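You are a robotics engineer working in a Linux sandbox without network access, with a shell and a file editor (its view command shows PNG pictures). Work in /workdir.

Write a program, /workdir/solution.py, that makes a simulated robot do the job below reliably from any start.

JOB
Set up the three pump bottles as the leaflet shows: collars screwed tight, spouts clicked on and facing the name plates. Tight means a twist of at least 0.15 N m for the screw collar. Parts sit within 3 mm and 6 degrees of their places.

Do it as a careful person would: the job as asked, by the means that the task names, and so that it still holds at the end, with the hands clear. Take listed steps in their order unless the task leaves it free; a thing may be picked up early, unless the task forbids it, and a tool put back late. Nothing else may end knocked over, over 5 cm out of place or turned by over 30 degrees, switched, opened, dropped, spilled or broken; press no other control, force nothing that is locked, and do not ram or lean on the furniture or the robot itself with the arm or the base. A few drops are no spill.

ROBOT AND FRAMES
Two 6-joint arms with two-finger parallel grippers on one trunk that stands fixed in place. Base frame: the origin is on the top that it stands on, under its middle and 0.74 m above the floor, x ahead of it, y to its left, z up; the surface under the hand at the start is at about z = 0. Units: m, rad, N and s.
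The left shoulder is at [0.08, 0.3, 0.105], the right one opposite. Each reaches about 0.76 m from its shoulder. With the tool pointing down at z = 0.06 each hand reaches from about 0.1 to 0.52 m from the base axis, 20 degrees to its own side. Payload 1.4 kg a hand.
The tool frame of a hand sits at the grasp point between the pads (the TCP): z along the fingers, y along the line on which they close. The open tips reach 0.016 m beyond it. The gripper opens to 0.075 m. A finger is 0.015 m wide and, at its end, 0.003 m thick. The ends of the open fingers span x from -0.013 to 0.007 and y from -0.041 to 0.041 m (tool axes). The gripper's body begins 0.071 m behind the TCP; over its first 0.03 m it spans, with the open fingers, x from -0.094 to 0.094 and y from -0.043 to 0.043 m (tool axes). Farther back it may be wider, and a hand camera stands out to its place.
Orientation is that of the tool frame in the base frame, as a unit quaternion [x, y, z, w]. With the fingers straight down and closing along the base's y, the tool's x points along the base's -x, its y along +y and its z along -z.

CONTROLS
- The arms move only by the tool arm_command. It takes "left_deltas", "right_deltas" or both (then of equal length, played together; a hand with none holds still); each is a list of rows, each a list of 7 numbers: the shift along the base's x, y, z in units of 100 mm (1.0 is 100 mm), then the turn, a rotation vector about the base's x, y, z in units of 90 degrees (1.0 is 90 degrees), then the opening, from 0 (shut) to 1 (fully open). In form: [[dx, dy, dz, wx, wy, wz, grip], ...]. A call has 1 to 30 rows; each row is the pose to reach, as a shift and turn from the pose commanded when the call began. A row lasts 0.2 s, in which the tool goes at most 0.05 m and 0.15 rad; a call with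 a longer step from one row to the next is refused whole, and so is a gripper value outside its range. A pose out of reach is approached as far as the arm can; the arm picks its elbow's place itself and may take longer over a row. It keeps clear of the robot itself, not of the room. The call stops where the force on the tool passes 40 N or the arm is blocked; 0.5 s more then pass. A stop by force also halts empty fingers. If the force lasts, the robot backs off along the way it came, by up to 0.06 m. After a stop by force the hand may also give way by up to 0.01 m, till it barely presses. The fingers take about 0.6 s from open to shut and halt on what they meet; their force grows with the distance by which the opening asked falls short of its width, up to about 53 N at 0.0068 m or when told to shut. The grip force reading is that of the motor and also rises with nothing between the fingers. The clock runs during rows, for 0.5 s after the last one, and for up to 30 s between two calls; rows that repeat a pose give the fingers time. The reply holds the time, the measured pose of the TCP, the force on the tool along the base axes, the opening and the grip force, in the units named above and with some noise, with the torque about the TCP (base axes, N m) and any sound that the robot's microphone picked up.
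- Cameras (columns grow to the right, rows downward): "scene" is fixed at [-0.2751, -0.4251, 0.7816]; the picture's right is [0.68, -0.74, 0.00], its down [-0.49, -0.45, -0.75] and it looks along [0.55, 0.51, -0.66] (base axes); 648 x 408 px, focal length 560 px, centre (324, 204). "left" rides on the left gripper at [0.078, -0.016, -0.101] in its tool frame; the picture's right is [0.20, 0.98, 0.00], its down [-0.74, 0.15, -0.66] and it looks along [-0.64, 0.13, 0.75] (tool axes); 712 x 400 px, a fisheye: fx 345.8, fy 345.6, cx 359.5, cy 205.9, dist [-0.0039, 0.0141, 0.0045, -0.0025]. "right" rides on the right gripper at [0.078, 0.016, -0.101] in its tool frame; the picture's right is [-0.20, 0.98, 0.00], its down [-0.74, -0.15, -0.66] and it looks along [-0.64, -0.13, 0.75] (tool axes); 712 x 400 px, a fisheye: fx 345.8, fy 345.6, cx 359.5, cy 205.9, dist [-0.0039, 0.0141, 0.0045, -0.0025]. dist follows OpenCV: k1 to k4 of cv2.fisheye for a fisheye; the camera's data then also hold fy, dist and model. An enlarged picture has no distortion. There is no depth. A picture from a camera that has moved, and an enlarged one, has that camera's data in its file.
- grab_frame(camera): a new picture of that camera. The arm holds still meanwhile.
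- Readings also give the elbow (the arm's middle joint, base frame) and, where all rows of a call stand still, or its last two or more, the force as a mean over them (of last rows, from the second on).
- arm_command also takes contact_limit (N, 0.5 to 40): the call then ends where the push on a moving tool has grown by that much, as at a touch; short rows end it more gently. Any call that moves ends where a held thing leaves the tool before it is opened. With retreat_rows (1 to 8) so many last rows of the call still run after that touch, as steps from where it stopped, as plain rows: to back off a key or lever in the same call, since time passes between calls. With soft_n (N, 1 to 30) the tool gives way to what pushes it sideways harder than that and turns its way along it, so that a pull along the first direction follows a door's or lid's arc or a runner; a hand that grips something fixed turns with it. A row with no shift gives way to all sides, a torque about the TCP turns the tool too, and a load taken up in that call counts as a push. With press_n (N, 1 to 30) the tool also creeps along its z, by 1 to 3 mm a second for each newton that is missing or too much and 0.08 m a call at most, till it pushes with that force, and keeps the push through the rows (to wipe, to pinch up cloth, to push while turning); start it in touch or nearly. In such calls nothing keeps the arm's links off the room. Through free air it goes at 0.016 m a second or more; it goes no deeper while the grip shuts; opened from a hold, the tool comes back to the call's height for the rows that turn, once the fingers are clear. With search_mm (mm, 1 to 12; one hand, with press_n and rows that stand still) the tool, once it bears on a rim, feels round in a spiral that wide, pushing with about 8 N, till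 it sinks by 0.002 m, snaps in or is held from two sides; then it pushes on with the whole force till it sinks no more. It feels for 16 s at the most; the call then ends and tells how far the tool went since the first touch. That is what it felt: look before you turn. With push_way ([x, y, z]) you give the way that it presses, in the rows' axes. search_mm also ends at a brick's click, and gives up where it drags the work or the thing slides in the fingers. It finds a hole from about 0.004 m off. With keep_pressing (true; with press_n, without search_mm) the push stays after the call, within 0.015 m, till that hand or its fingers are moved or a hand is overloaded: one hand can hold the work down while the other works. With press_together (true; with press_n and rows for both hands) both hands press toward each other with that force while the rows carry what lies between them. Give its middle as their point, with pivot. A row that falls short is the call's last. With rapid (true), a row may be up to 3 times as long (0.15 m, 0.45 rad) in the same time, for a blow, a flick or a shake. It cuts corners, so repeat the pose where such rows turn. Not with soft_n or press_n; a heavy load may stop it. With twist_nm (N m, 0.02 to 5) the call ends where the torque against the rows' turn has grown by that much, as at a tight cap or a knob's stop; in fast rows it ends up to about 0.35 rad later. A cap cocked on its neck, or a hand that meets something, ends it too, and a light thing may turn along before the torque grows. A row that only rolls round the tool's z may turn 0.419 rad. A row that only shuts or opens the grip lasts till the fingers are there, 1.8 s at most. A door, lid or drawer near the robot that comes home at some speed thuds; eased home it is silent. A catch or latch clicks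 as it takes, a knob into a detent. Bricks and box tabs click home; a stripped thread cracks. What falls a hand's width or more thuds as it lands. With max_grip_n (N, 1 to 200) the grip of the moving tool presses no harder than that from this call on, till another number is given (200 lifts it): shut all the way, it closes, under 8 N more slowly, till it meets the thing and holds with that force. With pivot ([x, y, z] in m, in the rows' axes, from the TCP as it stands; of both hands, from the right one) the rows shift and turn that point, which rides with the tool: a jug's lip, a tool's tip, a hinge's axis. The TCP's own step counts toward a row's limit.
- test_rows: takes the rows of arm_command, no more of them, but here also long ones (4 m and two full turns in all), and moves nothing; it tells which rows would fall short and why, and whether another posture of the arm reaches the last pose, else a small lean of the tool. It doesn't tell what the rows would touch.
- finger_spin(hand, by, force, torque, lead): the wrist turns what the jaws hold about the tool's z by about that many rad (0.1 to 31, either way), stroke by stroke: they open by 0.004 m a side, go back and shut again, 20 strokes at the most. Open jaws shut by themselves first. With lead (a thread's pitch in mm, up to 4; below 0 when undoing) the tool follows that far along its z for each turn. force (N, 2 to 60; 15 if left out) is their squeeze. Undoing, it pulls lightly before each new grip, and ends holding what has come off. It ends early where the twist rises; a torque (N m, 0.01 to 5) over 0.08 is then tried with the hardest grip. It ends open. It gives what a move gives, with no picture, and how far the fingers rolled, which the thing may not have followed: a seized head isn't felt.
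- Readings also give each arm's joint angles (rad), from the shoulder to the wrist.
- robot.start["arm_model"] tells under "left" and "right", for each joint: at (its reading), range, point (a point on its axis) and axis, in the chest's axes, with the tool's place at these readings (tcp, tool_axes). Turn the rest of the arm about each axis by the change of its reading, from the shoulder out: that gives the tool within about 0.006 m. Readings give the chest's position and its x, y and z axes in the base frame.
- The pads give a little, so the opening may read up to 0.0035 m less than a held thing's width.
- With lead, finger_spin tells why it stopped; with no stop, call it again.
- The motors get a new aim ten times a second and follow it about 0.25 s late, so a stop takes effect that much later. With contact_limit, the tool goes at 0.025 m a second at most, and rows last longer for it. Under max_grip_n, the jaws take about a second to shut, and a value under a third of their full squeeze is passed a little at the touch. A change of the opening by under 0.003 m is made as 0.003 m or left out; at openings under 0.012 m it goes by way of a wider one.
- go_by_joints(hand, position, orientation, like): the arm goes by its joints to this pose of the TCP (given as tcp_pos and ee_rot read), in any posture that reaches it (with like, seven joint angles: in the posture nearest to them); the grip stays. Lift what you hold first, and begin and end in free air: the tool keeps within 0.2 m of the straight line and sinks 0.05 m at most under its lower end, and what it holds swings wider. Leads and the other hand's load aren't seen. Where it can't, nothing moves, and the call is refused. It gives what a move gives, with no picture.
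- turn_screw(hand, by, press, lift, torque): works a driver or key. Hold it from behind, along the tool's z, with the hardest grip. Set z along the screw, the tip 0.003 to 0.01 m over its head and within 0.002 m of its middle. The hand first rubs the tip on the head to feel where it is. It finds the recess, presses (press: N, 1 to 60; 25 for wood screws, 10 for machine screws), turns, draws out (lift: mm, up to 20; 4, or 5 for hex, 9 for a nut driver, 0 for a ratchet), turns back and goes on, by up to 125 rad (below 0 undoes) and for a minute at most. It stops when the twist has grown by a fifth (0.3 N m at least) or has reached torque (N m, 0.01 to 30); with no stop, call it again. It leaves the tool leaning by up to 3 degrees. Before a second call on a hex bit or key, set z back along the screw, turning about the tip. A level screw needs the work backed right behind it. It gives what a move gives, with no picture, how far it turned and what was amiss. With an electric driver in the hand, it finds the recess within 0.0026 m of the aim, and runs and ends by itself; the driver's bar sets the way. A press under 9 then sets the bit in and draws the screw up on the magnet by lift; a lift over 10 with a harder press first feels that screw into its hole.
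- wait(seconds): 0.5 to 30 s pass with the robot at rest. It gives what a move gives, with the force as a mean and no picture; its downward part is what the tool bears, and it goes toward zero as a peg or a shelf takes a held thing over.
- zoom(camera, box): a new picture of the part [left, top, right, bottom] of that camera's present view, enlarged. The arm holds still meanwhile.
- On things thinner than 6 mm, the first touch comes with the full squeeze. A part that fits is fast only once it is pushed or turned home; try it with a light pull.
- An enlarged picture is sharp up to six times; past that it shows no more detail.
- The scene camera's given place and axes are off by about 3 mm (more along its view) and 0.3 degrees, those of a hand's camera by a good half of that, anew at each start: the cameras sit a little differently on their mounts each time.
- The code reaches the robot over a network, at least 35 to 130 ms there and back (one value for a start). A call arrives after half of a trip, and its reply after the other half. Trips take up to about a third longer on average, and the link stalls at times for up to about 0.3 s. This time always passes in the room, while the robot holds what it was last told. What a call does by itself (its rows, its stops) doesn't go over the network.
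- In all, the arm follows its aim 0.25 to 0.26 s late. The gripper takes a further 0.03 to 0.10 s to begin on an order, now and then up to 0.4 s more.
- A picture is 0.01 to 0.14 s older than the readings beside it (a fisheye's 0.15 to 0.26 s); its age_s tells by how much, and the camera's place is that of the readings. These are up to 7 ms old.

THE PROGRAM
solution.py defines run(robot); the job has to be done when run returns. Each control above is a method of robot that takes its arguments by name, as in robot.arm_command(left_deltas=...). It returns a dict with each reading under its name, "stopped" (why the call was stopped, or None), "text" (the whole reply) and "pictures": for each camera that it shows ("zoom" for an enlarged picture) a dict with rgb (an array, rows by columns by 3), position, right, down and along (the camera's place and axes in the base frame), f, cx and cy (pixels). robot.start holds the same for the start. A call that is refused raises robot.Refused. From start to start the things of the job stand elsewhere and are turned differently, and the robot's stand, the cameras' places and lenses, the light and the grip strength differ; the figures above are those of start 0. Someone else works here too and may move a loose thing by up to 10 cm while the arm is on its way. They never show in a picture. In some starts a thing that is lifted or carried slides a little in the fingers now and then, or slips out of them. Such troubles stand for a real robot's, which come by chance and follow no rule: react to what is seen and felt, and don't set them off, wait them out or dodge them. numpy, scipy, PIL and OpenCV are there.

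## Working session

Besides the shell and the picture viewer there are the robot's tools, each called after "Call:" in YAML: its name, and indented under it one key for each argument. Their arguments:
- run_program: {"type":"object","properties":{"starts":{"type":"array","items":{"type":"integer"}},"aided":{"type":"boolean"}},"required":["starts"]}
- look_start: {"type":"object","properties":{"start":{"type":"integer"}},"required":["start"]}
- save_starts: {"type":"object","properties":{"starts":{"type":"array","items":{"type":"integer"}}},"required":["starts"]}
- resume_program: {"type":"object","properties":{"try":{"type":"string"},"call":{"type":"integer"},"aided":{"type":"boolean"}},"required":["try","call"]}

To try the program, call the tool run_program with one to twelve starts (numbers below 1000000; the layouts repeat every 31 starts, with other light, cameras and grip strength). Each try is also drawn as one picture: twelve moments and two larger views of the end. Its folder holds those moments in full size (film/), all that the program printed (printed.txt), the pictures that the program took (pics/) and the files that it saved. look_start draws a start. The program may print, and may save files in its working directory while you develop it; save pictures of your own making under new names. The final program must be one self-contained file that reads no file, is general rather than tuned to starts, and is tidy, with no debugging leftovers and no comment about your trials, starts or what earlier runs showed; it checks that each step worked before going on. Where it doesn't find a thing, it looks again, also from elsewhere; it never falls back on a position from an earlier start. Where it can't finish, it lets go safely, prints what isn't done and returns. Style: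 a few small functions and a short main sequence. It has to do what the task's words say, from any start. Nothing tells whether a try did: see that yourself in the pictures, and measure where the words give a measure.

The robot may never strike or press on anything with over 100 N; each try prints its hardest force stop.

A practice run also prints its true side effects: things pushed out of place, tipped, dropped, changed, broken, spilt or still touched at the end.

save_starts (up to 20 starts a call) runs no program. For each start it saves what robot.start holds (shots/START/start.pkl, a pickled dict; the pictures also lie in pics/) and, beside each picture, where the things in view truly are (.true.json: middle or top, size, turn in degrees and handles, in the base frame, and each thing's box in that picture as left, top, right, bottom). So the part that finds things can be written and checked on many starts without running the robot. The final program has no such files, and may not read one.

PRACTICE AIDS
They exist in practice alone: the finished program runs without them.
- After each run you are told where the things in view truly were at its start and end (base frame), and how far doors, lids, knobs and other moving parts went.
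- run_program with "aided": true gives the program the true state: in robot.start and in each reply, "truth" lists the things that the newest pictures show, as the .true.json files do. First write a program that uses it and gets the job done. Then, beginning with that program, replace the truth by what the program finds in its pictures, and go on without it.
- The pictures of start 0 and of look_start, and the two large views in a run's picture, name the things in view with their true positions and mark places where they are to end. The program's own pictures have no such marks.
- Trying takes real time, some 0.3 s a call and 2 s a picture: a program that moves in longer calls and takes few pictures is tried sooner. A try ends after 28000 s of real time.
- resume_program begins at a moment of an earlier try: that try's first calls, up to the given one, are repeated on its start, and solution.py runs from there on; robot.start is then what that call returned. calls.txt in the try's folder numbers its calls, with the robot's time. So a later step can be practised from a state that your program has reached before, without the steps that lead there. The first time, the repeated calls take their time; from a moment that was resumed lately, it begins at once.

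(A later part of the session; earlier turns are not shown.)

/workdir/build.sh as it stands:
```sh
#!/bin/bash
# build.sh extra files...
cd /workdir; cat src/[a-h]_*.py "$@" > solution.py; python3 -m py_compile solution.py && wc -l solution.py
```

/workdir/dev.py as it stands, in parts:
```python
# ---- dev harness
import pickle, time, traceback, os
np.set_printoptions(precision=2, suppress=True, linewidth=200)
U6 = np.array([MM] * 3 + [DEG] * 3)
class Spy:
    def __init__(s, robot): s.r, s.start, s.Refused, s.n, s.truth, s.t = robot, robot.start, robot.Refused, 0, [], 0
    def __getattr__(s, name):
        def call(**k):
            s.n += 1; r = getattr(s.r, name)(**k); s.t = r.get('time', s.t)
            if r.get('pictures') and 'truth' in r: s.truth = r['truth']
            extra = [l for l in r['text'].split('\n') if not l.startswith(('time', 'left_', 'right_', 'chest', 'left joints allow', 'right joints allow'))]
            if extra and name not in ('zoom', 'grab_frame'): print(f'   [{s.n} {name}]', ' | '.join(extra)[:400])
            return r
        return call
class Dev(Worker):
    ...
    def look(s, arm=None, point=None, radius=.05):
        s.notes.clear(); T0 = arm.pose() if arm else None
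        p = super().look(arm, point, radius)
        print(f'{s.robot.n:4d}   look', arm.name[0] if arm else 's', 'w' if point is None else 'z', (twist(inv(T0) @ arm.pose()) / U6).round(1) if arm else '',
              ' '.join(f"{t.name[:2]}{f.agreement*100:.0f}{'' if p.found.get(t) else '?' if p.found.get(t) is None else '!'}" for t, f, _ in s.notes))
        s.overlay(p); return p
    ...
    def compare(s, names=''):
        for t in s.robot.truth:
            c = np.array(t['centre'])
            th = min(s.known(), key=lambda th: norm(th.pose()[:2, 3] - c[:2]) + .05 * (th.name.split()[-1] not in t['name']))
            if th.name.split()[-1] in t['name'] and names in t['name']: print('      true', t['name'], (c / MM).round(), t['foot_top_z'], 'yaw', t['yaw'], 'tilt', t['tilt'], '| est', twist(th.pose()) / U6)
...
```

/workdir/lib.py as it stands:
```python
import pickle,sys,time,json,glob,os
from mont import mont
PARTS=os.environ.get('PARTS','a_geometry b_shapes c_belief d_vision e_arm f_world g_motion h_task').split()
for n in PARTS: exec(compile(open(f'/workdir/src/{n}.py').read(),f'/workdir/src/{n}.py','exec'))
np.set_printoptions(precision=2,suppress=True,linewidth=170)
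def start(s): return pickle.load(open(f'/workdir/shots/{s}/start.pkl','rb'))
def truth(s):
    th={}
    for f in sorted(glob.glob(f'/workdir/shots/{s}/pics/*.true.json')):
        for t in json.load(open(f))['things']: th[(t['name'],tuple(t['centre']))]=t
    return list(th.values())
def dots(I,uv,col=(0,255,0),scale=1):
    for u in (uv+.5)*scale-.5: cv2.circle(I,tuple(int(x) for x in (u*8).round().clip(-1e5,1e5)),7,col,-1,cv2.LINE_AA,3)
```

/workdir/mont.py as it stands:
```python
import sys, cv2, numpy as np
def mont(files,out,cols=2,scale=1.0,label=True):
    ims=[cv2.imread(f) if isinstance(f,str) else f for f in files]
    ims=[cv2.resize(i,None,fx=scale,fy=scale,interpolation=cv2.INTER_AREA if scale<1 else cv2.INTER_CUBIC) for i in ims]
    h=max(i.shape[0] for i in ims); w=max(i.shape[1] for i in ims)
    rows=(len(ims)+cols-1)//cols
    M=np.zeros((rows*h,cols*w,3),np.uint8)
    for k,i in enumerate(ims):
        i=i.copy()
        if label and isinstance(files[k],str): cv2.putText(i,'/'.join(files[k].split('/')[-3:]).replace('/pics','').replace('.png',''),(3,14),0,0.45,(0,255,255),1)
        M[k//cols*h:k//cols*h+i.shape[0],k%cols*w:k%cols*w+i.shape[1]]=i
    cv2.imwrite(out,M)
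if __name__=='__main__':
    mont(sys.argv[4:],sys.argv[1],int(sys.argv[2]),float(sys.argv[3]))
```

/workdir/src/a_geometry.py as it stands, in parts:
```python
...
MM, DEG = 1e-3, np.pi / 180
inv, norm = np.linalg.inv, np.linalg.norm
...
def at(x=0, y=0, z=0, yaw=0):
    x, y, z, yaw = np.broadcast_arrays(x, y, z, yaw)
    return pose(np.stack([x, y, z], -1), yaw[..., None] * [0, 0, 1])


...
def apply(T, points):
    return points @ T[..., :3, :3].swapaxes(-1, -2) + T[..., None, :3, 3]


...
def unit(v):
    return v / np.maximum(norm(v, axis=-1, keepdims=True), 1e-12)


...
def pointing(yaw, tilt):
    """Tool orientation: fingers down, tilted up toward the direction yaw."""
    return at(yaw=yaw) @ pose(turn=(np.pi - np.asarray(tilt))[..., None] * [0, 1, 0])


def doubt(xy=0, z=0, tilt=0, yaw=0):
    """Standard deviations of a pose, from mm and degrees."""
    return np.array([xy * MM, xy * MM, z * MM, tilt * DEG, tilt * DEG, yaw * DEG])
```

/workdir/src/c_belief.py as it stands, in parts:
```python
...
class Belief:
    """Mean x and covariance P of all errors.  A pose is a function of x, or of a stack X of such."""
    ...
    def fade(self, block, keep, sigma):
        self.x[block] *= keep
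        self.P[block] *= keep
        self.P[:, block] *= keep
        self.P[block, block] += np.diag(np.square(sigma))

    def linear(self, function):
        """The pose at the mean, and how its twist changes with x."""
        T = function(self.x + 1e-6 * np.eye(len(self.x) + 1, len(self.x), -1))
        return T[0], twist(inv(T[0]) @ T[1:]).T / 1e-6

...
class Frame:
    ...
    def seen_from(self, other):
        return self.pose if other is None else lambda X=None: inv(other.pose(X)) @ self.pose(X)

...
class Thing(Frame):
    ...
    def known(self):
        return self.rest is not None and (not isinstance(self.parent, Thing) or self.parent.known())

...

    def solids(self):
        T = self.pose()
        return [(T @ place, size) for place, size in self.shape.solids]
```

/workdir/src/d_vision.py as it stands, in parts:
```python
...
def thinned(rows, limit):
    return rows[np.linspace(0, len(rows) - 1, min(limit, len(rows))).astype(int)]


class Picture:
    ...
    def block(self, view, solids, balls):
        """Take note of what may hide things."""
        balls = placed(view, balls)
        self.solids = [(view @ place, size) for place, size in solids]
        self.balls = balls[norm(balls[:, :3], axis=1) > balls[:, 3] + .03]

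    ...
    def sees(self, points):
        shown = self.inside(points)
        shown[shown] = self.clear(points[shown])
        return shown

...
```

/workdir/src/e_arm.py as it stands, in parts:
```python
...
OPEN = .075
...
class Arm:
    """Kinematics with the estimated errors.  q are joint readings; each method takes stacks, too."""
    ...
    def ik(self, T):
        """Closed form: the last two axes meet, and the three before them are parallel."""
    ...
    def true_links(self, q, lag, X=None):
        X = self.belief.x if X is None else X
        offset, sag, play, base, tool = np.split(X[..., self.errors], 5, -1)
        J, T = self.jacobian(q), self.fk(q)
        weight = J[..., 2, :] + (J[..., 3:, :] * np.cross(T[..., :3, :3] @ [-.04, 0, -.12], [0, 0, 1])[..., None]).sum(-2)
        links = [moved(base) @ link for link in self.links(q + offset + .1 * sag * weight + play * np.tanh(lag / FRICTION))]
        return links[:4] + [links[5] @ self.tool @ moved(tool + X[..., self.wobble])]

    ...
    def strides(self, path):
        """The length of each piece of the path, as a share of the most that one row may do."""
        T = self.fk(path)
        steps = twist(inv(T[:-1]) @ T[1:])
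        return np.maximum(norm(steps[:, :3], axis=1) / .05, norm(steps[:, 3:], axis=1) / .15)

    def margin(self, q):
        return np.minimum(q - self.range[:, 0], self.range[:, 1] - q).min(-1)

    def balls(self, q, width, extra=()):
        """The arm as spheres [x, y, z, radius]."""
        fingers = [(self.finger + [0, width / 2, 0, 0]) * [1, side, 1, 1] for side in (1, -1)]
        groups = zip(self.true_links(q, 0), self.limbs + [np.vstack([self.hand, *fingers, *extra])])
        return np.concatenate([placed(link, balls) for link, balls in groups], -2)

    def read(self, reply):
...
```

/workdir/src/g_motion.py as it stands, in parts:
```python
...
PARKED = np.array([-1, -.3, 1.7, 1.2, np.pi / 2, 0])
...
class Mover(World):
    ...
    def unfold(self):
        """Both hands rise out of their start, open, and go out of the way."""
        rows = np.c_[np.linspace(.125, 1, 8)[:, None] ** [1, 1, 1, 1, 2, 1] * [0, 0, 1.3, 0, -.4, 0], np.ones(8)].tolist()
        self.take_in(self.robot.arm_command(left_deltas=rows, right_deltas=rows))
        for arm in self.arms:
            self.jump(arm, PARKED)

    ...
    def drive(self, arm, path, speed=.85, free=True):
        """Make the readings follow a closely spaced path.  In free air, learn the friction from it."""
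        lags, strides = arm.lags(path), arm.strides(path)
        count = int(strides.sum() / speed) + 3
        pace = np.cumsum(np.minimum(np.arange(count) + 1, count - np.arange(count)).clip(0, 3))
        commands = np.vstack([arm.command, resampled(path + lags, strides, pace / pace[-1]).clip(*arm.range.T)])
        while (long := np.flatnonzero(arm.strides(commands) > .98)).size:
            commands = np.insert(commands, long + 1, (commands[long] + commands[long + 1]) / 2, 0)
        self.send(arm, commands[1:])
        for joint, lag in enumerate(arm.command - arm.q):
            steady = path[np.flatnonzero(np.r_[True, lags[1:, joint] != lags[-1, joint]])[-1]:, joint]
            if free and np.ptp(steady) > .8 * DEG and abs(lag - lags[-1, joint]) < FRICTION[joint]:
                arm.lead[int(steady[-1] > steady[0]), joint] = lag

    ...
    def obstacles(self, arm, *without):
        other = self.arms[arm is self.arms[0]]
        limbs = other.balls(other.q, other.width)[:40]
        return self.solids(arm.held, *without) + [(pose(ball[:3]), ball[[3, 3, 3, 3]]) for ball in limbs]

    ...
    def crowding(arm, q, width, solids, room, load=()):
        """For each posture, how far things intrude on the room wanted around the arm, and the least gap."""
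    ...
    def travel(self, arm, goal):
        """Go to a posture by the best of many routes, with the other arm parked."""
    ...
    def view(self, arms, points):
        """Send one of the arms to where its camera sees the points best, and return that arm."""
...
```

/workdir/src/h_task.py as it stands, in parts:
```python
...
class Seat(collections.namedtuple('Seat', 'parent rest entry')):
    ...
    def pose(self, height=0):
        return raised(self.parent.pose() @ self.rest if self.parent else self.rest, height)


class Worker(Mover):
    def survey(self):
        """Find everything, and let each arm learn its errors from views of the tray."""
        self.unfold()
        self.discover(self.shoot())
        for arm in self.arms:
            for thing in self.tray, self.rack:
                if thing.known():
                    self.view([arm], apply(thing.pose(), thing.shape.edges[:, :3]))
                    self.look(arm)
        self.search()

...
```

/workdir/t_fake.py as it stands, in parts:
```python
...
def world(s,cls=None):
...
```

```bash
cd /workdir; ls runs; ls runs/007* | head -30; tail -n 20 runs/007_start7/printed.txt | cut -c1-200; tail -n 5 runs/007_start7/calls.txt; df -h /workdir /tmp; free -m; ps aux | head -20
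```

```text
001_start0
003_start1
003_start7
004_start5
004_start7
005_start7
006_start12
006_start7
007_start12
007_start7
runs/007_start12:
o0015.jpg
o0017.jpg
o0020.jpg
o0022.jpg
o0023.jpg
pics
printed.txt
solution.py

runs/007_start7:
o0015.jpg
o0017.jpg
o0020.jpg
o0022.jpg
o0023.jpg
pics
printed.txt
solution.py
  15   look l w [ 9.2 20.9  3.7 -1.2  4.8  2.5] tr79 fi86 fi98 tr99 ra98 bo85 bo62 co89 sp69 sp81 na79 na96 na96
  17   look l w [ 1.8 -2.9 -0.6  0.  -0.6 -0.1] tr79 fi73 fi91 tr90 ra95 bo90 bo85 bo84 pu93 pu86 pu33? co89 co98 sp73 sp22! na79 na92 na74
  20   look r w [ 0.6 -9.2  3.   3.4  1.5 -1.8] tr80 fi95 fi90 tr97 ra88 bo95 bo92 pu97 pu96 pu19? co27? sp90 sp100 sp84 na96 na74 na41?
  22   look r w [ 3.  -1.5 -2.2  0.7  0.6  1.1] tr86 fi73 fi89 tr100 ra97 bo91 pu60 pu93 pu89 co82 sp85 na87 na96 na83
  23   look s w  tr99 ra92 bo92 bo74 pu92 pu86 pu91 co99 co100 sp88 sp98 na75 na96
      true blue square bottle [ 175. -174.   52.] [0.0, 0.104] yaw 12.0 tilt 0 | est [ 172.29 -172.07   -0.01   -0.02    0.     11.31]
      true white pump [420. 214.  72.] [0.01, 0.134] yaw 93.0 tilt 0 | est [417.06 215.84  10.02   0.08   0.04   2.72]
      true blue name plate [361. 139.  24.] [0.008, 0.04] yaw -87.0 tilt 0 | est [358.29 140.93   7.68   0.09   0.36   2.72]
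      true cream square bottle [451. -23.  52.] [0.0, 0.104] yaw 163.0 tilt 0 | est [448.1  -21.3    0.01  -0.03   0.    71.68]
      true white pump [358. 211.  72.] [0.01, 0.134] yaw 93.0 tilt 0 | est [355.19 213.05  10.06   0.04  -0.05   2.72]
      true cream name plate [299. 136.  24.] [0.008, 0.04] yaw -87.0 tilt 0 | est [296.59 137.56   7.95  -0.27  -0.4    2.27]
      true red square bottle [ 289. -330.   52.] [0.0, 0.104] yaw 94.0 tilt 0 | est [ 285.96 -328.13   -0.01   -0.01   -0.01    4.  ]
      true white pump [296. 208.  72.] [0.01, 0.134] yaw 93.0 tilt 0 | est [293.4  210.16  10.11   0.01  -0.1    2.72]
      true red name plate [423. 142.  24.] [0.008, 0.04] yaw -87.0 tilt 0 | est [420.25 143.69   7.89  -0.42   0.36   2.7 ]
      true screw collar [131. -15.   8.] [0.0, 0.017] yaw 103.0 tilt 0 | est [127.59 -12.67  -0.01   0.     0.     0.75]
      true pump spout [158. 184.  11.] [0.0, 0.023] yaw 120.0 tilt 0 | est [142.52 178.99   0.02  -0.    -0.    30.19]
      true screw collar [127.  62.   8.] [0.0, 0.017] yaw -85.0 tilt 0 | est [123.57  64.41   0.    -0.     0.    -0.39]
      true pump spout [235. -80.  11.] [0.0, 0.023] yaw 124.0 tilt 0 | est [220.25 -85.48   0.    -0.     0.    33.52]
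      true screw collar [487. 118.   8.] [0.0, 0.017] yaw -75.0 tilt 0 | est [483.29 120.04   0.     0.     0.     0.57]
      true pump spout [ 352. -238.   11.] [0.0, 0.023] yaw 23.0 tilt 0 | est [ 343.52 -222.96    0.01   -0.     -0.    -66.67]
Filesystem      Size  Used Avail Use% Mounted on
/dev/vda        252G  1.9G   80G   3% /
/dev/vda        252G  1.9G   80G   3% /
               total        used        free      shared  buff/cache   available
Mem:            3984         352        3657          13         194        3632
Swap:              0           0           0
USER       PID %CPU %MEM    VSZ   RSS TTY      STAT START   TIME COMMAND
root         1  0.1  0.3  65076 13208 ?        S<Ll Jan01   1:13 /process_api --firecracker-init --addr 0.0.0.0:2024 --max-ws-buffer-size 32768 --block-local-connections --log-vsock-port 5002 --control-vsock-port 5001 --listen-vsock-port 2024 --tcp-readiness-only --auth-required
root         2  0.0  0.0      0     0 ?        S    Jan01   0:00 [kthreadd]
root         3  0.0  0.0      0     0 ?        S    Jan01   0:00 [pool_workqueue_release]
root         4  0.0  0.0      0     0 ?        I<   Jan01   0:00 [kworker/R-rcu_gp]
root         5  0.0  0.0      0     0 ?        I<   Jan01   0:00 [kworker/R-sync_wq]
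root         6  0.0  0.0      0     0 ?        I<   Jan01   0:00 [kworker/R-kvfree_rcu_reclaim]
root         7  0.0  0.0      0     0 ?        I<   Jan01   0:00 [kworker/R-slub_flushwq]
root         8  0.0  0.0      0     0 ?        I<   Jan01   0:00 [kworker/R-netns]
root        10  0.0  0.0      0     0 ?        I<   Jan01   0:00 [kworker/0:0H-kblockd]
root        11  0.0  0.0      0     0 ?        I    Jan01   0:02 [kworker/0:1-events]
root        13  0.0  0.0      0     0 ?        I<   Jan01   0:00 [kworker/R-mm_percpu_wq]
root        14  0.0  0.0      0     0 ?        S    Jan01   0:00 [ksoftirqd/0]
root        15  0.0  0.0      0     0 ?        I    Jan01   0:01 [rcu_preempt]
root        16  0.0  0.0      0     0 ?        S    Jan01   0:00 [rcu_exp_par_gp_kthread_worker/0]
root        17  0.0  0.0      0     0 ?        S    Jan01   0:00 [rcu_exp_gp_kthread_worker]
root        18  0.0  0.0      0     0 ?        S    Jan01   0:00 [migration/0]
root        19  0.0  0.0      0     0 ?        I<   Jan01   0:00 [kworker/R-vmap_drain]
root        20  0.0  0.0      0     0 ?        I<   Jan01   0:00 [kworker/R-vmap_drain_helpers]
root        21  0.0  0.0      0     0 ?        S    Jan01   0:00 [cpuhp/0]tail: cannot open 'runs/007_start7/calls.txt' for reading: No such file or directory
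```

```bash
cd /workdir && python3 - <<'EOF'
p='dev.py'; s=open(p).read()
s=s.replace("import pickle, time, traceback, os\n","import pickle, time, traceback, os, faulthandler, sys\nT_BEGIN = time.time()\ndef watchdog(seconds=150):\n    sys.stdout.flush(); faulthandler.dump_traceback_later(seconds, exit=True, file=sys.__stderr__)\n    if time.time() - T_BEGIN > 3600: raise SystemExit('dev time limit')\n")
s=s.replace("            s.n += 1; r = getattr(s.r, name)(**k);","            watchdog(1500 if s.first else 300); s.first = False; s.n += 1; r = getattr(s.r, name)(**k); watchdog();")
s=s.replace("class Spy:\n","class Spy:\n    first = True\n")
open(p,'w').write(s)
p='src/g_motion.py'; s=open(p).read()
s=s.replace('''        while (long := np.flatnonzero(arm.strides(commands) > .98)).size:
''','''        for _ in range(4):
            long = np.flatnonzero(arm.strides(commands) > .98)
''')
open(p,'w').write(s)
p='src/h_task.py'; s=open(p).read()
s=s.replace("self.view([arm], apply(thing.pose(), thing.shape.edges[:, :3]))","self.view([arm], thing.halo())")
open(p,'w').write(s)
p='src/c_belief.py'; s=open(p).read()
s=s.replace('''    def solids(self):
''','''    def halo(self):
        """Points just outside the thing's edges."""
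        edges = self.shape.edges
        return apply(self.pose(), edges[:, :3] + 4 * MM * unit(edges[:, 6:9] + edges[:, 9:12]))

    def solids(self):
''')
open(p,'w').write(s)
EOF
cat > x2.py <<'EOF'
WOBBLE = doubt(3, 3, .7, .7)
def sample(w, arm, count):
    pts = np.vstack([thinned(t.halo(), 60 if t in (w.tray, w.rack) else 10) for t in w.known() if t is not w.leaflet]); out = []
    for _ in range(3000):
        reach, swing, height, roll, tilt = w.rng.uniform([.15, -1.5, .05, -2, -.5], [.55, 1.5, .25, 2, 1.1])
        if len(out) % 2: tilt = abs(tilt) / 2
        q = arm.ik(at(*arm.points[0, :2], yaw=swing) @ at(reach, 0, height) @ pointing(roll, tilt))
        if arm.margin(q) < .08 or w.crowding(arm, q, OPEN, w.obstacles(arm), .02)[1] < .025: continue
        lens = w.lenses[arm.name]; V = inv(arm.true_links(q, 0)[-1] @ arm.camera.rest); lens.block(V, w.solids(), arm.balls(q, OPEN))
        P = apply(V, pts)
        if (lens.sees(P) & (norm(P, axis=1) < .45)).sum() >= 45: out.append(q)
        if len(out) == count: break
    return out
def run(robot):
    w = Dev(Spy(robot)); D = []; truth = None
    try:
        w.survey(); w.look(); truth = w.robot.truth; w.compare()
        for arm in w.arms:
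            for n, q in enumerate(sample(w, arm, 36)):
                w.travel(arm, q)
                for k in range(2 if n % 3 == 0 else 1):
                    if k: w.drive(arm, np.linspace(arm.q, arm.q - np.sign(arm.command - arm.q) * 1.5 * DEG * w.rng.choice([1, 1, -1], 6), 10), .3)
                    w.belief.fade(arm.wobble, 1, WOBBLE / 2); w.look(arm)
                    T, J = w.belief.linear(arm.camera.seen_from(w.tray))
                    D.append(dict(arm=arm.name, q=arm.q, command=arm.command, T=T, S=J @ w.belief.P @ J.T, n=w.robot.n, reply={k: v for k, v in w.reply.items() if k.startswith(arm.name)}))
        w.travel(arm, PARKED); w.look(); w.compare()
    except Exception:
        traceback.print_exc(file=sys.stdout)
    pickle.dump(dict(D=D, start=robot.start, truth=truth, things=[(t.name, t.pose()) for t in w.known()], cam=[(a.camera.rest, a.camera.seen_from(a)()) for a in w.arms]), open('cal.pkl', 'wb'))
EOF
cat > t_x2.py <<'EOF'
from t_fake import *
exec(open('x2.py').read())
for s in (7,12):
    W=world(s); W.unfold()
    for a in W.arms:
        t=time.time(); Q=sample(W,a,36); print(len(Q),time.time()-t,np.min(Q,0),np.max(Q,0))
        t=time.time(); t0=W.robot.t
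        for q in Q: W.travel(a,q)
        print('travel cpu',(time.time()-t)/len(Q),'sim',(W.robot.t-t0)/len(Q))
EOF
timeout 300 python3 t_x2.py; ./build.sh dev.py x2.py
python3 -c "
import faulthandler,sys
faulthandler.dump_traceback_later(1,exit=True,file=sys.__stderr__)
while 1: pass" 2>&1 | head -3
```

```text
36 0.6131627559661865 [-0.52 -0.86  1.01  0.74  0.98 -1.38] [1.46 0.54 2.39 1.44 2.17 1.87]
travel cpu 0.057899163828955755 sim 3.1805555555555554
36 3.335221529006958 [-0.34 -0.69  0.8   0.74  0.99 -1.87] [1.54 0.62 2.25 1.45 1.77 1.65]
travel cpu 0.04114201996061537 sim 2.486111111111109
36 0.6424705982208252 [-0.52 -0.74  0.83  0.14  0.98 -1.8 ] [1.46 0.83 2.58 1.45 2.17 1.77]
travel cpu 0.06295521391762628 sim 3.1722222222222216
36 2.2310078144073486 [-0.06 -0.72  0.85  0.46  0.82 -1.97] [1.66 0.75 2.37 1.44 2.07 1.14]
travel cpu 0.04441661967171563 sim 2.7250000000000005
1196 solution.py
Timeout (0:00:01)!
Thread 0x00007fde2c0af780 (most recent call first):
  File "<string>", line 4 in <module>
```

```bash
cd /workdir && cat > tail.py <<'EOF'
_run = run
def run(robot):
    watchdog()
    try: _run(robot)
    finally: faulthandler.cancel_dump_traceback_later()
EOF
cat > build.sh <<'EOF'
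#!/bin/bash
# build.sh experiment.py : dev build
cd /workdir; cat src/[a-z]_*.py dev.py "$@" tail.py > solution.py; python3 -m py_compile solution.py && wc -l solution.py
EOF
./build.sh x2.py; wc -l src/*
```

```text
1201 solution.py
   87 src/a_geometry.py
  160 src/b_shapes.py
   92 src/c_belief.py
  175 src/d_vision.py
  139 src/e_arm.py
  162 src/f_world.py
  146 src/g_motion.py
  140 src/h_task.py
 1101 total
```

Call:
run_program:
  starts: [38,43]
  aided: true

```text
start 38: the program ran to its end; ended at 358 s after 219 calls; force stops 0; side effects: none; picture: runs/008_start38/film.png
truly, at the start (base frame, m): blue square bottle middle [0.175, -0.174, 0.052], turned 12.0 degrees; white pump middle [0.42, 0.214, 0.072], turned 93.0 degrees; blue name plate middle [0.361, 0.139, 0.024], turned -87.0 degrees; cream square bottle middle [0.451, -0.023, 0.052], turned 163.0 degrees; white pump middle [0.358, 0.211, 0.072], turned 93.0 degrees; cream name plate middle [0.299, 0.136, 0.024], turned -87.0 degrees; red square bottle middle [0.289, -0.33, 0.052], turned 94.0 degrees; white pump middle [0.296, 0.208, 0.072], turned 93.0 degrees; red name plate middle [0.423, 0.142, 0.024], turned -87.0 degrees; screw collar middle [0.131, -0.015, 0.008], turned 103.0 degrees; pump spout middle [0.158, 0.184, 0.011], turned 120.0 degrees; screw collar middle [0.127, 0.062, 0.008], turned -85.0 degrees; pump spout middle [0.235, -0.08, 0.011], turned 124.0 degrees; screw collar middle [0.487, 0.118, 0.008], turned -75.0 degrees; pump spout middle [0.352, -0.238, 0.011], turned 23.0 degrees; medium hair roller middle [0.363, 0.311, 0.031], turned 90.0 degrees
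truly, at the end (base frame, m): blue square bottle middle [0.175, -0.174, 0.052], turned 12.0 degrees; white pump middle [0.42, 0.214, 0.072], turned 93.0 degrees; blue name plate middle [0.361, 0.139, 0.024], turned -87.0 degrees; cream square bottle middle [0.451, -0.023, 0.052], turned 163.0 degrees; white pump middle [0.358, 0.211, 0.072], turned 93.0 degrees; cream name plate middle [0.299, 0.136, 0.024], turned -87.0 degrees; red square bottle middle [0.289, -0.33, 0.052], turned 94.0 degrees; white pump middle [0.296, 0.208, 0.072], turned 93.0 degrees; red name plate middle [0.423, 0.142, 0.024], turned -87.0 degrees; screw collar middle [0.131, -0.015, 0.008], turned 103.0 degrees; pump spout middle [0.158, 0.184, 0.011], turned 120.0 degrees; screw collar middle [0.127, 0.062, 0.008], turned -85.0 degrees; pump spout middle [0.235, -0.08, 0.011], turned 124.0 degrees; screw collar middle [0.487, 0.118, 0.008], turned -75.0 degrees; pump spout middle [0.352, -0.238, 0.011], turned 23.0 degrees; large hair roller middle [0.235, 0.445, 0.031], turned 90.0 degrees
i91 fi88 tr96 ra90 bo92 pu87 co83 co97 sp82 na75 na70 na96
 211   look r w [-0.7  2.7 -2.   0.3  0.   1.1] tr88 fi29! fi73 tr96 ra95 pu78 pu95 co95 co94 sp75 na92 na83
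 213   look r w [-0.3 -1.4  0.7  0.  -0.  -0.7] tr92 fi5! fi41! tr95 ra94 pu87 pu91 co96 co98 sp74 na94 na85
 215   look r w [-0.  -0.5  2.  -0.1  0.4  0.2] tr74 fi58 fi89 tr91 ra94 bo89 bo75 pu52 pu44! pu53 co83 co92 sp72 sp79 na75 na78 na77
 217   look r w [ 0.9 -2.6  0.7 -0.4  0.4 -1.8] tr81 fi95 fi88 tr99 ra88 bo87 bo98 pu90 pu91 pu62 sp82 sp100 sp75 na94 na81 na47?
 219   look s w  tr98 ra93 bo80 bo94 bo96 pu89 pu91 pu90 co83 co99 co98 sp90 sp90 sp84 na78 na96 na98
      true blue square bottle [ 175. -174.   52.] [0.0, 0.104] yaw 12.0 tilt 0 | est [ 177.54 -174.23    0.     -0.05    0.01   11.55]
      true white pump [420. 214.  72.] [0.01, 0.134] yaw 93.0 tilt 0 | est [422.13 213.9   10.36  -0.07  -0.38   2.82]
      true blue name plate [361. 139.  24.] [0.008, 0.04] yaw -87.0 tilt 0 | est [363.28 139.28   7.78   0.17  -0.37   2.36]
      true cream square bottle [451. -23.  52.] [0.0, 0.104] yaw 163.0 tilt 0 | est [452.99 -22.85  -0.13  -0.08   0.01  72.52]
      true white pump [358. 211.  72.] [0.01, 0.134] yaw 93.0 tilt 0 | est [360.03 211.    10.31   0.01  -0.33   2.82]
      true cream name plate [299. 136.  24.] [0.008, 0.04] yaw -87.0 tilt 0 | est [301.93 136.23   8.08   0.24  -1.87   2.79]
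      true red square bottle [ 289. -330.   52.] [0.0, 0.104] yaw 94.0 tilt 0 | est [ 291.32 -329.86   -0.09   -0.06    0.      3.75]
      true white pump [296. 208.  72.] [0.01, 0.134] yaw 93.0 tilt 0 | est [297.88 207.86  10.26  -0.02  -0.22   2.82]
      true red name plate [423. 142.  24.] [0.008, 0.04] yaw -87.0 tilt 0 | est [424.06 141.94   7.26  -0.52   2.81   2.49]
      true screw collar [131. -15.   8.] [0.0, 0.017] yaw 103.0 tilt 0 | est [132.79 -14.97  -0.11  -0.01  -0.01   1.25]
      true pump spout [158. 184.  11.] [0.0, 0.023] yaw 120.0 tilt 0 | est [147.05 176.59   0.14  -0.    -0.07  30.41]
      true screw collar [127.  62.   8.] [0.0, 0.017] yaw -85.0 tilt 0 | est [128.59  62.17  -0.13  -0.03  -0.01  -0.29]
      true pump spout [235. -80.  11.] [0.0, 0.023] yaw 124.0 tilt 0 | est [225.22 -87.51   0.15   0.04  -0.08  33.63]
      true screw collar [487. 118.   8.] [0.0, 0.017] yaw -75.0 tilt 0 | est [488.37 118.57  -0.04  -0.01   0.01   2.09]
      true pump spout [ 352. -238.   11.] [0.0, 0.023] yaw 23.0 tilt 0 | est [ 348.79 -224.5     0.14   -0.02    0.02  -66.76]

start 43: the program ran to its end; ended at 406 s after 235 calls; force stops 0; side effects: none; picture: runs/008_start43/film.png
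truly, at the start (base frame, m): blue square bottle middle [0.228, -0.173, 0.052], turned 178.0 degrees; white pump middle [0.367, 0.275, 0.072], turned 90.0 degrees; blue name plate middle [0.305, 0.203, 0.024], turned -90.0 degrees; cream square bottle middle [0.175, -0.044, 0.052], turned -55.0 degrees; white pump middle [0.305, 0.275, 0.072], turned 90.0 degrees; cream name plate middle [0.243, 0.203, 0.024], turned -90.0 degrees; red square bottle middle [0.094, -0.092, 0.052], turned -81.0 degrees; white pump middle [0.243, 0.275, 0.072], turned 90.0 degrees; red name plate middle [0.367, 0.203, 0.024], turned -90.0 degrees; screw collar middle [0.43, 0.046, 0.008], turned 95.0 degrees; pump spout middle [0.405, -0.081, 0.011], turned -16.0 degrees; screw collar middle [0.373, 0.118, 0.008], turned 6.0 degrees; pump spout middle [0.143, 0.186, 0.011], turned -114.0 degrees; screw collar middle [0.192, 0.036, 0.008], turned 94.0 degrees; pump spout middle [0.278, -0.305, 0.011], turned 83.0 degrees; medium hair roller middle [0.415, 0.361, 0.015], turned 90.0 degrees
truly, at the end (base frame, m): blue square bottle middle [0.228, -0.173, 0.052], turned 178.0 degrees; white pump middle [0.367, 0.275, 0.072], turned 90.0 degrees; blue name plate middle [0.305, 0.203, 0.024], turned -90.0 degrees; cream square bottle middle [0.175, -0.044, 0.052], turned -55.0 degrees; white pump middle [0.305, 0.275, 0.072], turned 90.0 degrees; cream name plate middle [0.243, 0.203, 0.024], turned -90.0 degrees; red square bottle middle [0.094, -0.092, 0.052], turned -81.0 degrees; white pump middle [0.243, 0.275, 0.072], turned 90.0 degrees; red name plate middle [0.367, 0.203, 0.024], turned -90.0 degrees; screw collar middle [0.43, 0.046, 0.008], turned 95.0 degrees; pump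 spout middle [0.405, -0.081, 0.011], turned -16.0 degrees; screw collar middle [0.373, 0.118, 0.008], turned 6.0 degrees; pump spout middle [0.143, 0.186, 0.011], turned -114.0 degrees; screw collar middle [0.192, 0.036, 0.008], turned 94.0 degrees; pump spout middle [0.278, -0.305, 0.011], turned 83.0 degrees; large hair roller middle [0.185, 0.495, 0.031], turned 90.0 degrees
85 sp78 sp66 na31! na75
 227   look r w [ 0.1 -0.5 -0.2  0.2 -0.3  0.3] tr81 fi84 fi88 tr98 ra94 bo87 bo79 bo94 pu75 pu83 pu72 co58 co83 co81 sp68 sp82 na89 na98 na72
 229   look r w [ 0.8  1.9  0.4 -0.1  0.1  0.3] tr77 fi88 fi89 tr96 ra95 bo82 bo78 bo98 pu71 pu72 pu74 co51 co79 co78 sp68 sp80 na85 na100 na68
 231   look r w [ 1.8 -0.  -1.5 -0.3  0.  -0.8] tr78 fi86 fi88 tr98 ra96 pu100 pu89 co83 co81 sp60 na73 na92 na75
 233   look r w [ 0.4  0.7 -0.7  0.   0.6  1.5] tr75 fi35! fi81 tr98 ra85 bo86 bo86 pu82 pu81 pu8! co61 co88 co85 sp70 sp76 na83 na98 na77
 235   look s w  tr99 ra95 pu83 pu89 pu89 co12? co74 co75 sp79 sp87 na81 na83 na91
      true blue square bottle [ 228. -173.   52.] [0.0, 0.104] yaw 178.0 tilt 0 | est [ 225.18 -170.86   -0.12   -0.02   -0.07   -1.64]
      true white pump [367. 275.  72.] [0.01, 0.134] yaw 90.0 tilt 0 | est [362.22 278.54  10.62   0.18  -0.3    0.37]
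      true blue name plate [305. 203.  24.] [0.008, 0.04] yaw -90.0 tilt 0 | est [300.67 205.93   7.83   0.4   -0.57   0.24]
      true cream square bottle [175. -44.  52.] [0.0, 0.104] yaw -55.0 tilt 0 | est [172.26 -41.65  -0.07  -0.01  -0.09  35.6 ]
      true white pump [305. 275.  72.] [0.01, 0.134] yaw 90.0 tilt 0 | est [300.41 277.89  10.58   0.05  -0.5    0.37]
      true cream name plate [243. 203.  24.] [0.008, 0.04] yaw -90.0 tilt 0 | est [239.07 205.43   8.01   0.16  -1.52   0.44]
      true red square bottle [ 94. -92.  52.] [0.0, 0.104] yaw -81.0 tilt 0 | est [ 90.76 -90.84   0.02  -0.    -0.05   9.49]
      true white pump [243. 275.  72.] [0.01, 0.134] yaw 90.0 tilt 0 | est [238.16 277.55  10.46   0.05  -0.31   0.37]
      true red name plate [367. 203.  24.] [0.008, 0.04] yaw -90.0 tilt 0 | est [361.55 205.86   7.38  -0.45   2.59   0.26]
      true screw collar [430.  46.   8.] [0.0, 0.017] yaw 95.0 tilt 0 | est [426.35  49.33  -0.1   -0.03   0.01  -0.68]
      true pump spout [405. -81.  11.] [0.0, 0.023] yaw -16.0 tilt 0 | est [ 405.68  -63.9     0.16   -0.1    -0.   -105.22]
      true screw collar [373. 118.   8.] [0.0, 0.017] yaw 6.0 tilt 0 | est [368.85 121.36  -0.12  -0.01   0.02  -2.41]
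      true pump spout [143. 186.  11.] [0.0, 0.023] yaw -114.0 tilt 0 | est [150.97 182.31   0.03   0.04   0.03 156.04]
      true screw collar [192.  36.   8.] [0.0, 0.017] yaw 94.0 tilt 0 | est [189.13  41.62   0.11  -0.02  -0.    -1.4 ]
      true pump spout [ 278. -305.   11.] [0.0, 0.023] yaw 83.0 tilt 0 | est [ 261.96 -300.91    0.04    0.     -0.03   -6.53]
```

```bash
cd /workdir; grep look runs/008_start43/printed.txt | cut -c1-150 | head -50
cat > t_model.py <<'EOF'
from lib import *
from scipy.optimize import least_squares
U6=np.array([MM]*3+[DEG]*3)
def load(run,name):
    c=pickle.load(open(f'runs/{run}/cal.pkl','rb')); B=Belief(); a=Arm(B,c['start'],name)
    D=[d for d in c['D'] if d['arm']==name]
    # anchor the world on the truth
    est=np.array([T[:2,3] for n,T in c['things'] if n in('bottle','collar','pump')]); pairs=[]
    for t in c['truth']:
        if any(k in t['name'] for k in('square bottle','collar','white pump')): p=np.array(t['centre'][:2]); pairs.append((est[norm(est-p,axis=1).argmin()],p))
    E,P=map(np.array,zip(*pairs)); r=least_squares(lambda v:(apply(at(v[0],v[1],0,v[2]),np.c_[E,0*E[:,0]])[:,:2]-P).ravel(),np.zeros(3))
    tray=at(r.x[0],r.x[1],0,r.x[2])@c['things'][0][1]
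    cam=c['cam'][name=='right'][1]
    tools=np.array([tray@d['T']@inv(cam) for d in D]); q=np.array([d['q'] for d in D]); lag=np.array([d['command'] for d in D])-q
    sig=np.array([np.sqrt(np.diag(d['S'])) for d in D])
    return a,q,lag,tools,sig,D
if __name__=='__main__':
  for run in('008_start38','008_start43'):
    for name in('left','right'):
        a,q,lag,tools,sig,D=load(run,name)
        dq=(a.ik(tools)-q)/DEG
        print(run,name,len(q),'sig',np.median(sig,0)/U6,'mean dq',dq.mean(0),'sd',dq.std(0))
EOF
python3 t_model.py
```

```text
  13   look l w [-1.  23.7  8.5 -5.1  1.2  5.6] tr84 fi88 fi98 tr94 ra98 pu95 pu93 co81 co86 sp76 na89 na87 na96
  15   look l w [ 2.  -7.8  0.6  0.1 -0.6 -0.9] tr83 fi88 fi95 tr100 ra93 pu90 pu89 pu98 co82 co38? sp65 sp77 na93 na74 na96
  18   look r w [ 0.7 -9.6  4.2  2.2  2.7 -1.4] tr80 fi97 fi88 tr94 ra97 pu92 pu90 co80 sp68 sp71 na89 na87 na79
  20   look r w [ 6.3 -2.6  1.3  0.9  1.1  1. ] tr86 fi50 fi49! tr99 ra93 pu93 pu94 pu83 co83 co88 sp75 sp79 na74 na81 na77
  21   look s w  tr95 co76 sp79 sp83
  32   look r w [-3.8  0.2  0.5 -0.5 -0.  -0.9] tr76 fi88 fi84 tr88 ra95 bo81 bo93 pu90 pu69 pu68 co60 co57 sp68 sp69 na77 na81 na94
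  38   look l w [ 7.2  1.5 -1.7 -1.3 -1.1  0.4] tr80 fi86 fi96 tr100 ra100 bo35? bo95 pu95 pu93 co25! co78 co96 sp48? sp73 na96 na91
  40   look s w  tr99 ra94 pu7? pu54 co35! co76 co75 sp81 sp89 na79 na87 na94
  42   look l w [ 2.8 -3.4  1.3 -0.9 -1.4 -1.3] tr64 fi85 fi96 tr96 bo80 bo91 co20! co89 sp0? sp80 sp85
  44   look l w [ 1.6 -0.1 -0.7  0.1  0.4  1.2] tr72 fi83 fi92 tr97 bo83 bo88 co15! co90 sp59 sp76 sp88
  46   look l w [-2.1  6.   2.7  0.4  1.3  2.2] tr71 fi50! fi78 tr97 ra92 bo26? pu80 pu6? co11! co81 co79 sp72 sp76 na92 na77
  48   look l w [ 6.7  7.3  1.   0.1  0.1 -0.1] tr71 fi55 fi93 tr74 ra80 bo81 bo66 co88 co70 co77 sp74 na65 na97 na70
  50   look l w [ 1.  -4.2 -0.4  1.4  0.2  1.4] tr70 fi73 fi61 tr97 ra91 bo35! bo96 bo97 pu93 pu87 pu0? co23! co76 co65 sp52 sp0? sp74 na85 na77 na96
  52   look l w [ 1.3  3.7  0.8 -1.2  0.5 -0.7] tr73 fi88 fi84 tr99 ra92 bo41! bo95 bo92 pu88 pu92 co16! co79 co72 sp69 sp76 na81 na83 na74
  54   look l w [ 2.8 -5.3  7.4  1.2 -1.3 -1.9] tr75 fi84 fi96 tr87 ra99 bo34? bo18? co92 co95 sp67 sp81 na85 na93
  56   look l w [ 4.   5.8 -2.2 -1.6  0.5  1.9] tr72 fi67 fi68 tr98 bo71 bo90 bo72 co27! co83 sp75 sp82
  58   look l w [-0.7 -0.4 -0.8 -0.6 -0.5  1.3] tr79 fi85 fi95 tr89 bo81 bo84 bo99 co81 co100 sp73 sp68
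  60   look l w [ 1.   0.3 -3.1 -0.2 -0.7 -0.8] tr79 fi83 fi93 tr90 bo85 bo100 bo97 co91 co88 sp79 sp71
  62   look l w [-1.8 -0.1  0.4  1.4  0.5  1.6] tr67 fi80 fi84 tr97 ra94 bo37! bo71 pu90 pu63 co21! co74 co55 sp69 na50 na83
  64   look l w [ 2.7  7.1  0.2 -0.8  1.3  0.2] tr86 fi59 fi93 tr100 ra97 pu78 co81 co97 sp80 na100 na74
  66   look l w [-5.6  0.4  3.2  0.  -1.8 -0.8] tr82 fi35! fi53 tr99 ra91 bo49! bo84 pu91 pu94 pu98 co71 co88 sp80 sp72 na83 na79
  68   look l w [ 6.1  1.8 -3.8 -0.1  1.2  0.7] tr86 fi62 fi87 tr99 ra92 bo51 bo86 pu90 pu92 pu86 co80 co92 sp92 sp80 na85 na75
  70   look l w [  4.4   3.4 -10.9  -2.5  -0.6   0.6] tr82 fi78 fi89 tr99 ra97 bo73 bo85 pu78 pu86 co81 co78 co91 sp79 sp83
  72   look l w [ 5.2  4.1 -3.2 -0.2 -1.6 -0.1] tr79 fi67 fi66 tr94 bo83 bo85 bo100 co93 sp79
  74   look l w [ 1.7  1.9 -0.3  0.3  1.1  1.3] tr77 fi88 fi96 tr96 ra89 pu69 pu94 pu91 co25! co72 co52 sp80 sp47? na72 na81 na98
  76   look l w [ 0.   0.5  0.8 -0.1 -0.4 -1.6] tr79 fi89 fi98 tr93 ra86 bo39? pu67 pu92 pu95 co26! co72 sp77 sp67 na87 na85 na100
  78   look l w [ 1.  -3.6 -1.2 -0.8 -0.5 -1.4] tr72 fi89 fi94 tr97 bo88 bo85 co31! co86 co92 sp56 sp54 sp87
  80   look l w [ 1.6  0.1 -1.2 -1.4  0.8  0.9] tr79 fi84 fi96 tr98 bo78 bo65 bo81 co29! sp86 sp82
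  82   look l w [ 1.9 -3.8 -5.  -0.5 -1.3  1.2] tr73 fi88 fi96 tr91 bo83 bo78 bo90 co30! co95 sp74
  84   look l w [ 4.7  3.2 -1.7 -0.6  0.5 -0.9] tr70 fi89 fi96 tr89 bo87 bo81 bo89 co34! co95 sp0? sp75
  86   look l w [ 2.4 -0.9  1.3  0.5 -0.8  0.7] tr77 fi81 fi51 tr99 bo86 bo87 bo76 co69 co70 co91 sp73
  88   look l w [-1.9 -5.2 -0.9 -1.4 -0.3 -1.3] tr77 fi81 fi94 tr98 ra100 bo93 bo83 bo71 co57 co85 co83 sp79 sp53 sp75 na88 na83 na97
  90   look l w [0.1 3.2 1.  0.8 0.6 1.7] tr73 fi85 fi96 tr99 ra94 bo35! bo70 bo97 co19! co76 co56 sp75 na89 na89 na98
  92   look l w [-1.4 -1.9  1.  -0.2 -0.2 -1.3] tr72 fi84 fi93 tr98 ra95 bo35! bo78 bo96 co18! co76 co51 sp75 na87 na89 na98
  94   look l w [-4.2 -3.   2.8  0.8 -0.9 -0.4] tr76 fi5! fi42! tr99 ra97 bo40! bo57 bo91 pu91 pu92 pu97 co19! co68 co82 sp73 na79 na96 na96
  96   look l w [-2.  -1.4  3.2  0.6 -1.2 -1. ] tr83 fi82 fi99 tr61 ra97 bo97 pu94 pu93 pu98 sp81 na77 na83 na79
  98   look l w [ 2.6  3.2 -1.5 -0.5 -0.7  0.5] tr85 fi88 fi97 tr94 ra97 pu93 pu88 pu93 co71 co70 na89 na81 na94
 100   look l w [ 2.5  2.4 -1.3 -0.2 -0.2 -0.5] tr88 fi85 fi97 tr96 ra98 pu97 pu93 pu81 co82 co80 na96 na79
 102   look l w [ 1.6  1.3 -0.3  0.3 -0.4 -0.8] tr77 fi85 fi98 tr99 ra99 bo44! bo92 bo63 pu77 pu98 pu95 co27! co86 co95 sp76 na92 na100 na91
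 104   look l w [-4.2  5.   0.2  0.4 -0.1 -0. ] tr84 fi89 fi91 tr99 ra99 pu93 co81 co75 sp86 na96 na96
 106   look l w [ 0.1 -0.4 -0.7 -1.  -0.2 -1.5] tr80 fi89 fi92 tr99 ra99 bo39! bo85 pu100 pu93 pu97 co58 co80 co90 sp77 sp94 na100 na92 na94
 108   look l w [ 0.5 -0.5 -0.5  0.3 -0.6  1. ] tr81 fi87 fi97 tr90 ra98 bo64 bo92 pu91 pu89 pu96 co76 co73 sp62 sp78 sp84 na100 na92 na97
 110   look l w [ 3.6  1.2 -1.4 -0.  -0.4  0.1] tr73 fi88 fi96 tr99 bo91 bo41? bo88 co39! co87 co79 sp76 sp70
 112   look l w [-5.8  2.8  3.5 -0.   0.9  0.3] tr79 fi71 fi89 tr92 ra89 pu91 pu83 co75 co88 sp68 na96 na85
 114   look l w [-0.5 -2.4  1.8 -0.2  0.5 -1. ] tr83 fi84 fi96 tr98 ra94 bo47! pu91 pu86 pu88 co74 co70 sp82 na92 na83 na96
 116   look l w [ 2.9  3.6 -2.3 -0.1  0.3  1.2] tr84 fi88 fi96 tr98 ra93 bo50 pu97 pu86 co68 co82 sp82 na89 na87 na96
 118   look l w [ 1.9  3.2  1.1 -1.4  1.8  0.5] tr75 fi37! fi81 tr84 ra91 bo73 bo70 pu72 pu80 pu73 co40! co76 co83 sp73 sp81 na96 na98 na98
 120   look l w [ 0.5 -5.7 -0.2 -0.7  0.  -1.5] tr70 fi87 fi98 tr93 ra91 bo98 bo42! bo31? pu93 co66 co83 co94 sp0! sp86 na89 na83 na89
 122   look l w [ 2.9  3.6 -2.1 -0.5 -0.8  0.4] tr86 fi84 fi99 tr97 ra95 pu83 pu88 pu81 co82 sp75 na90
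 124   look l w [ 2.5 -0.2 -0.8 -0.2  0.  -0.3] tr84 fi84 fi98 tr98 ra91 pu87 pu82 pu69 co92 sp76 na89
008_start38 left 48 sig [0.2  0.25 0.28 0.06 0.04 0.04] mean dq [-0.06  3.2  -2.28  2.88 -0.78 -2.17] sd [1.72 0.91 1.33 1.3  1.08 2.7 ]
008_start38 right 48 sig [0.26 0.25 0.18 0.06 0.05 0.03] mean dq [-0.37  2.06 -1.77  2.59  2.65 -1.53] sd [1.25 0.64 1.06 0.93 0.74 1.94]
008_start43 left 48 sig [0.32 0.26 0.16 0.06 0.06 0.04] mean dq [-0.46  2.49 -1.22  2.61  2.68 -5.03] sd [2.38 1.21 2.04 1.6  0.98 2.84]
008_start43 right 48 sig [0.23 0.23 0.2  0.04 0.04 0.04] mean dq [-1.9   2.1  -1.22  2.53 -0.37 -2.61] sd [1.9  1.05 1.71 1.19 0.96 2.31]
```

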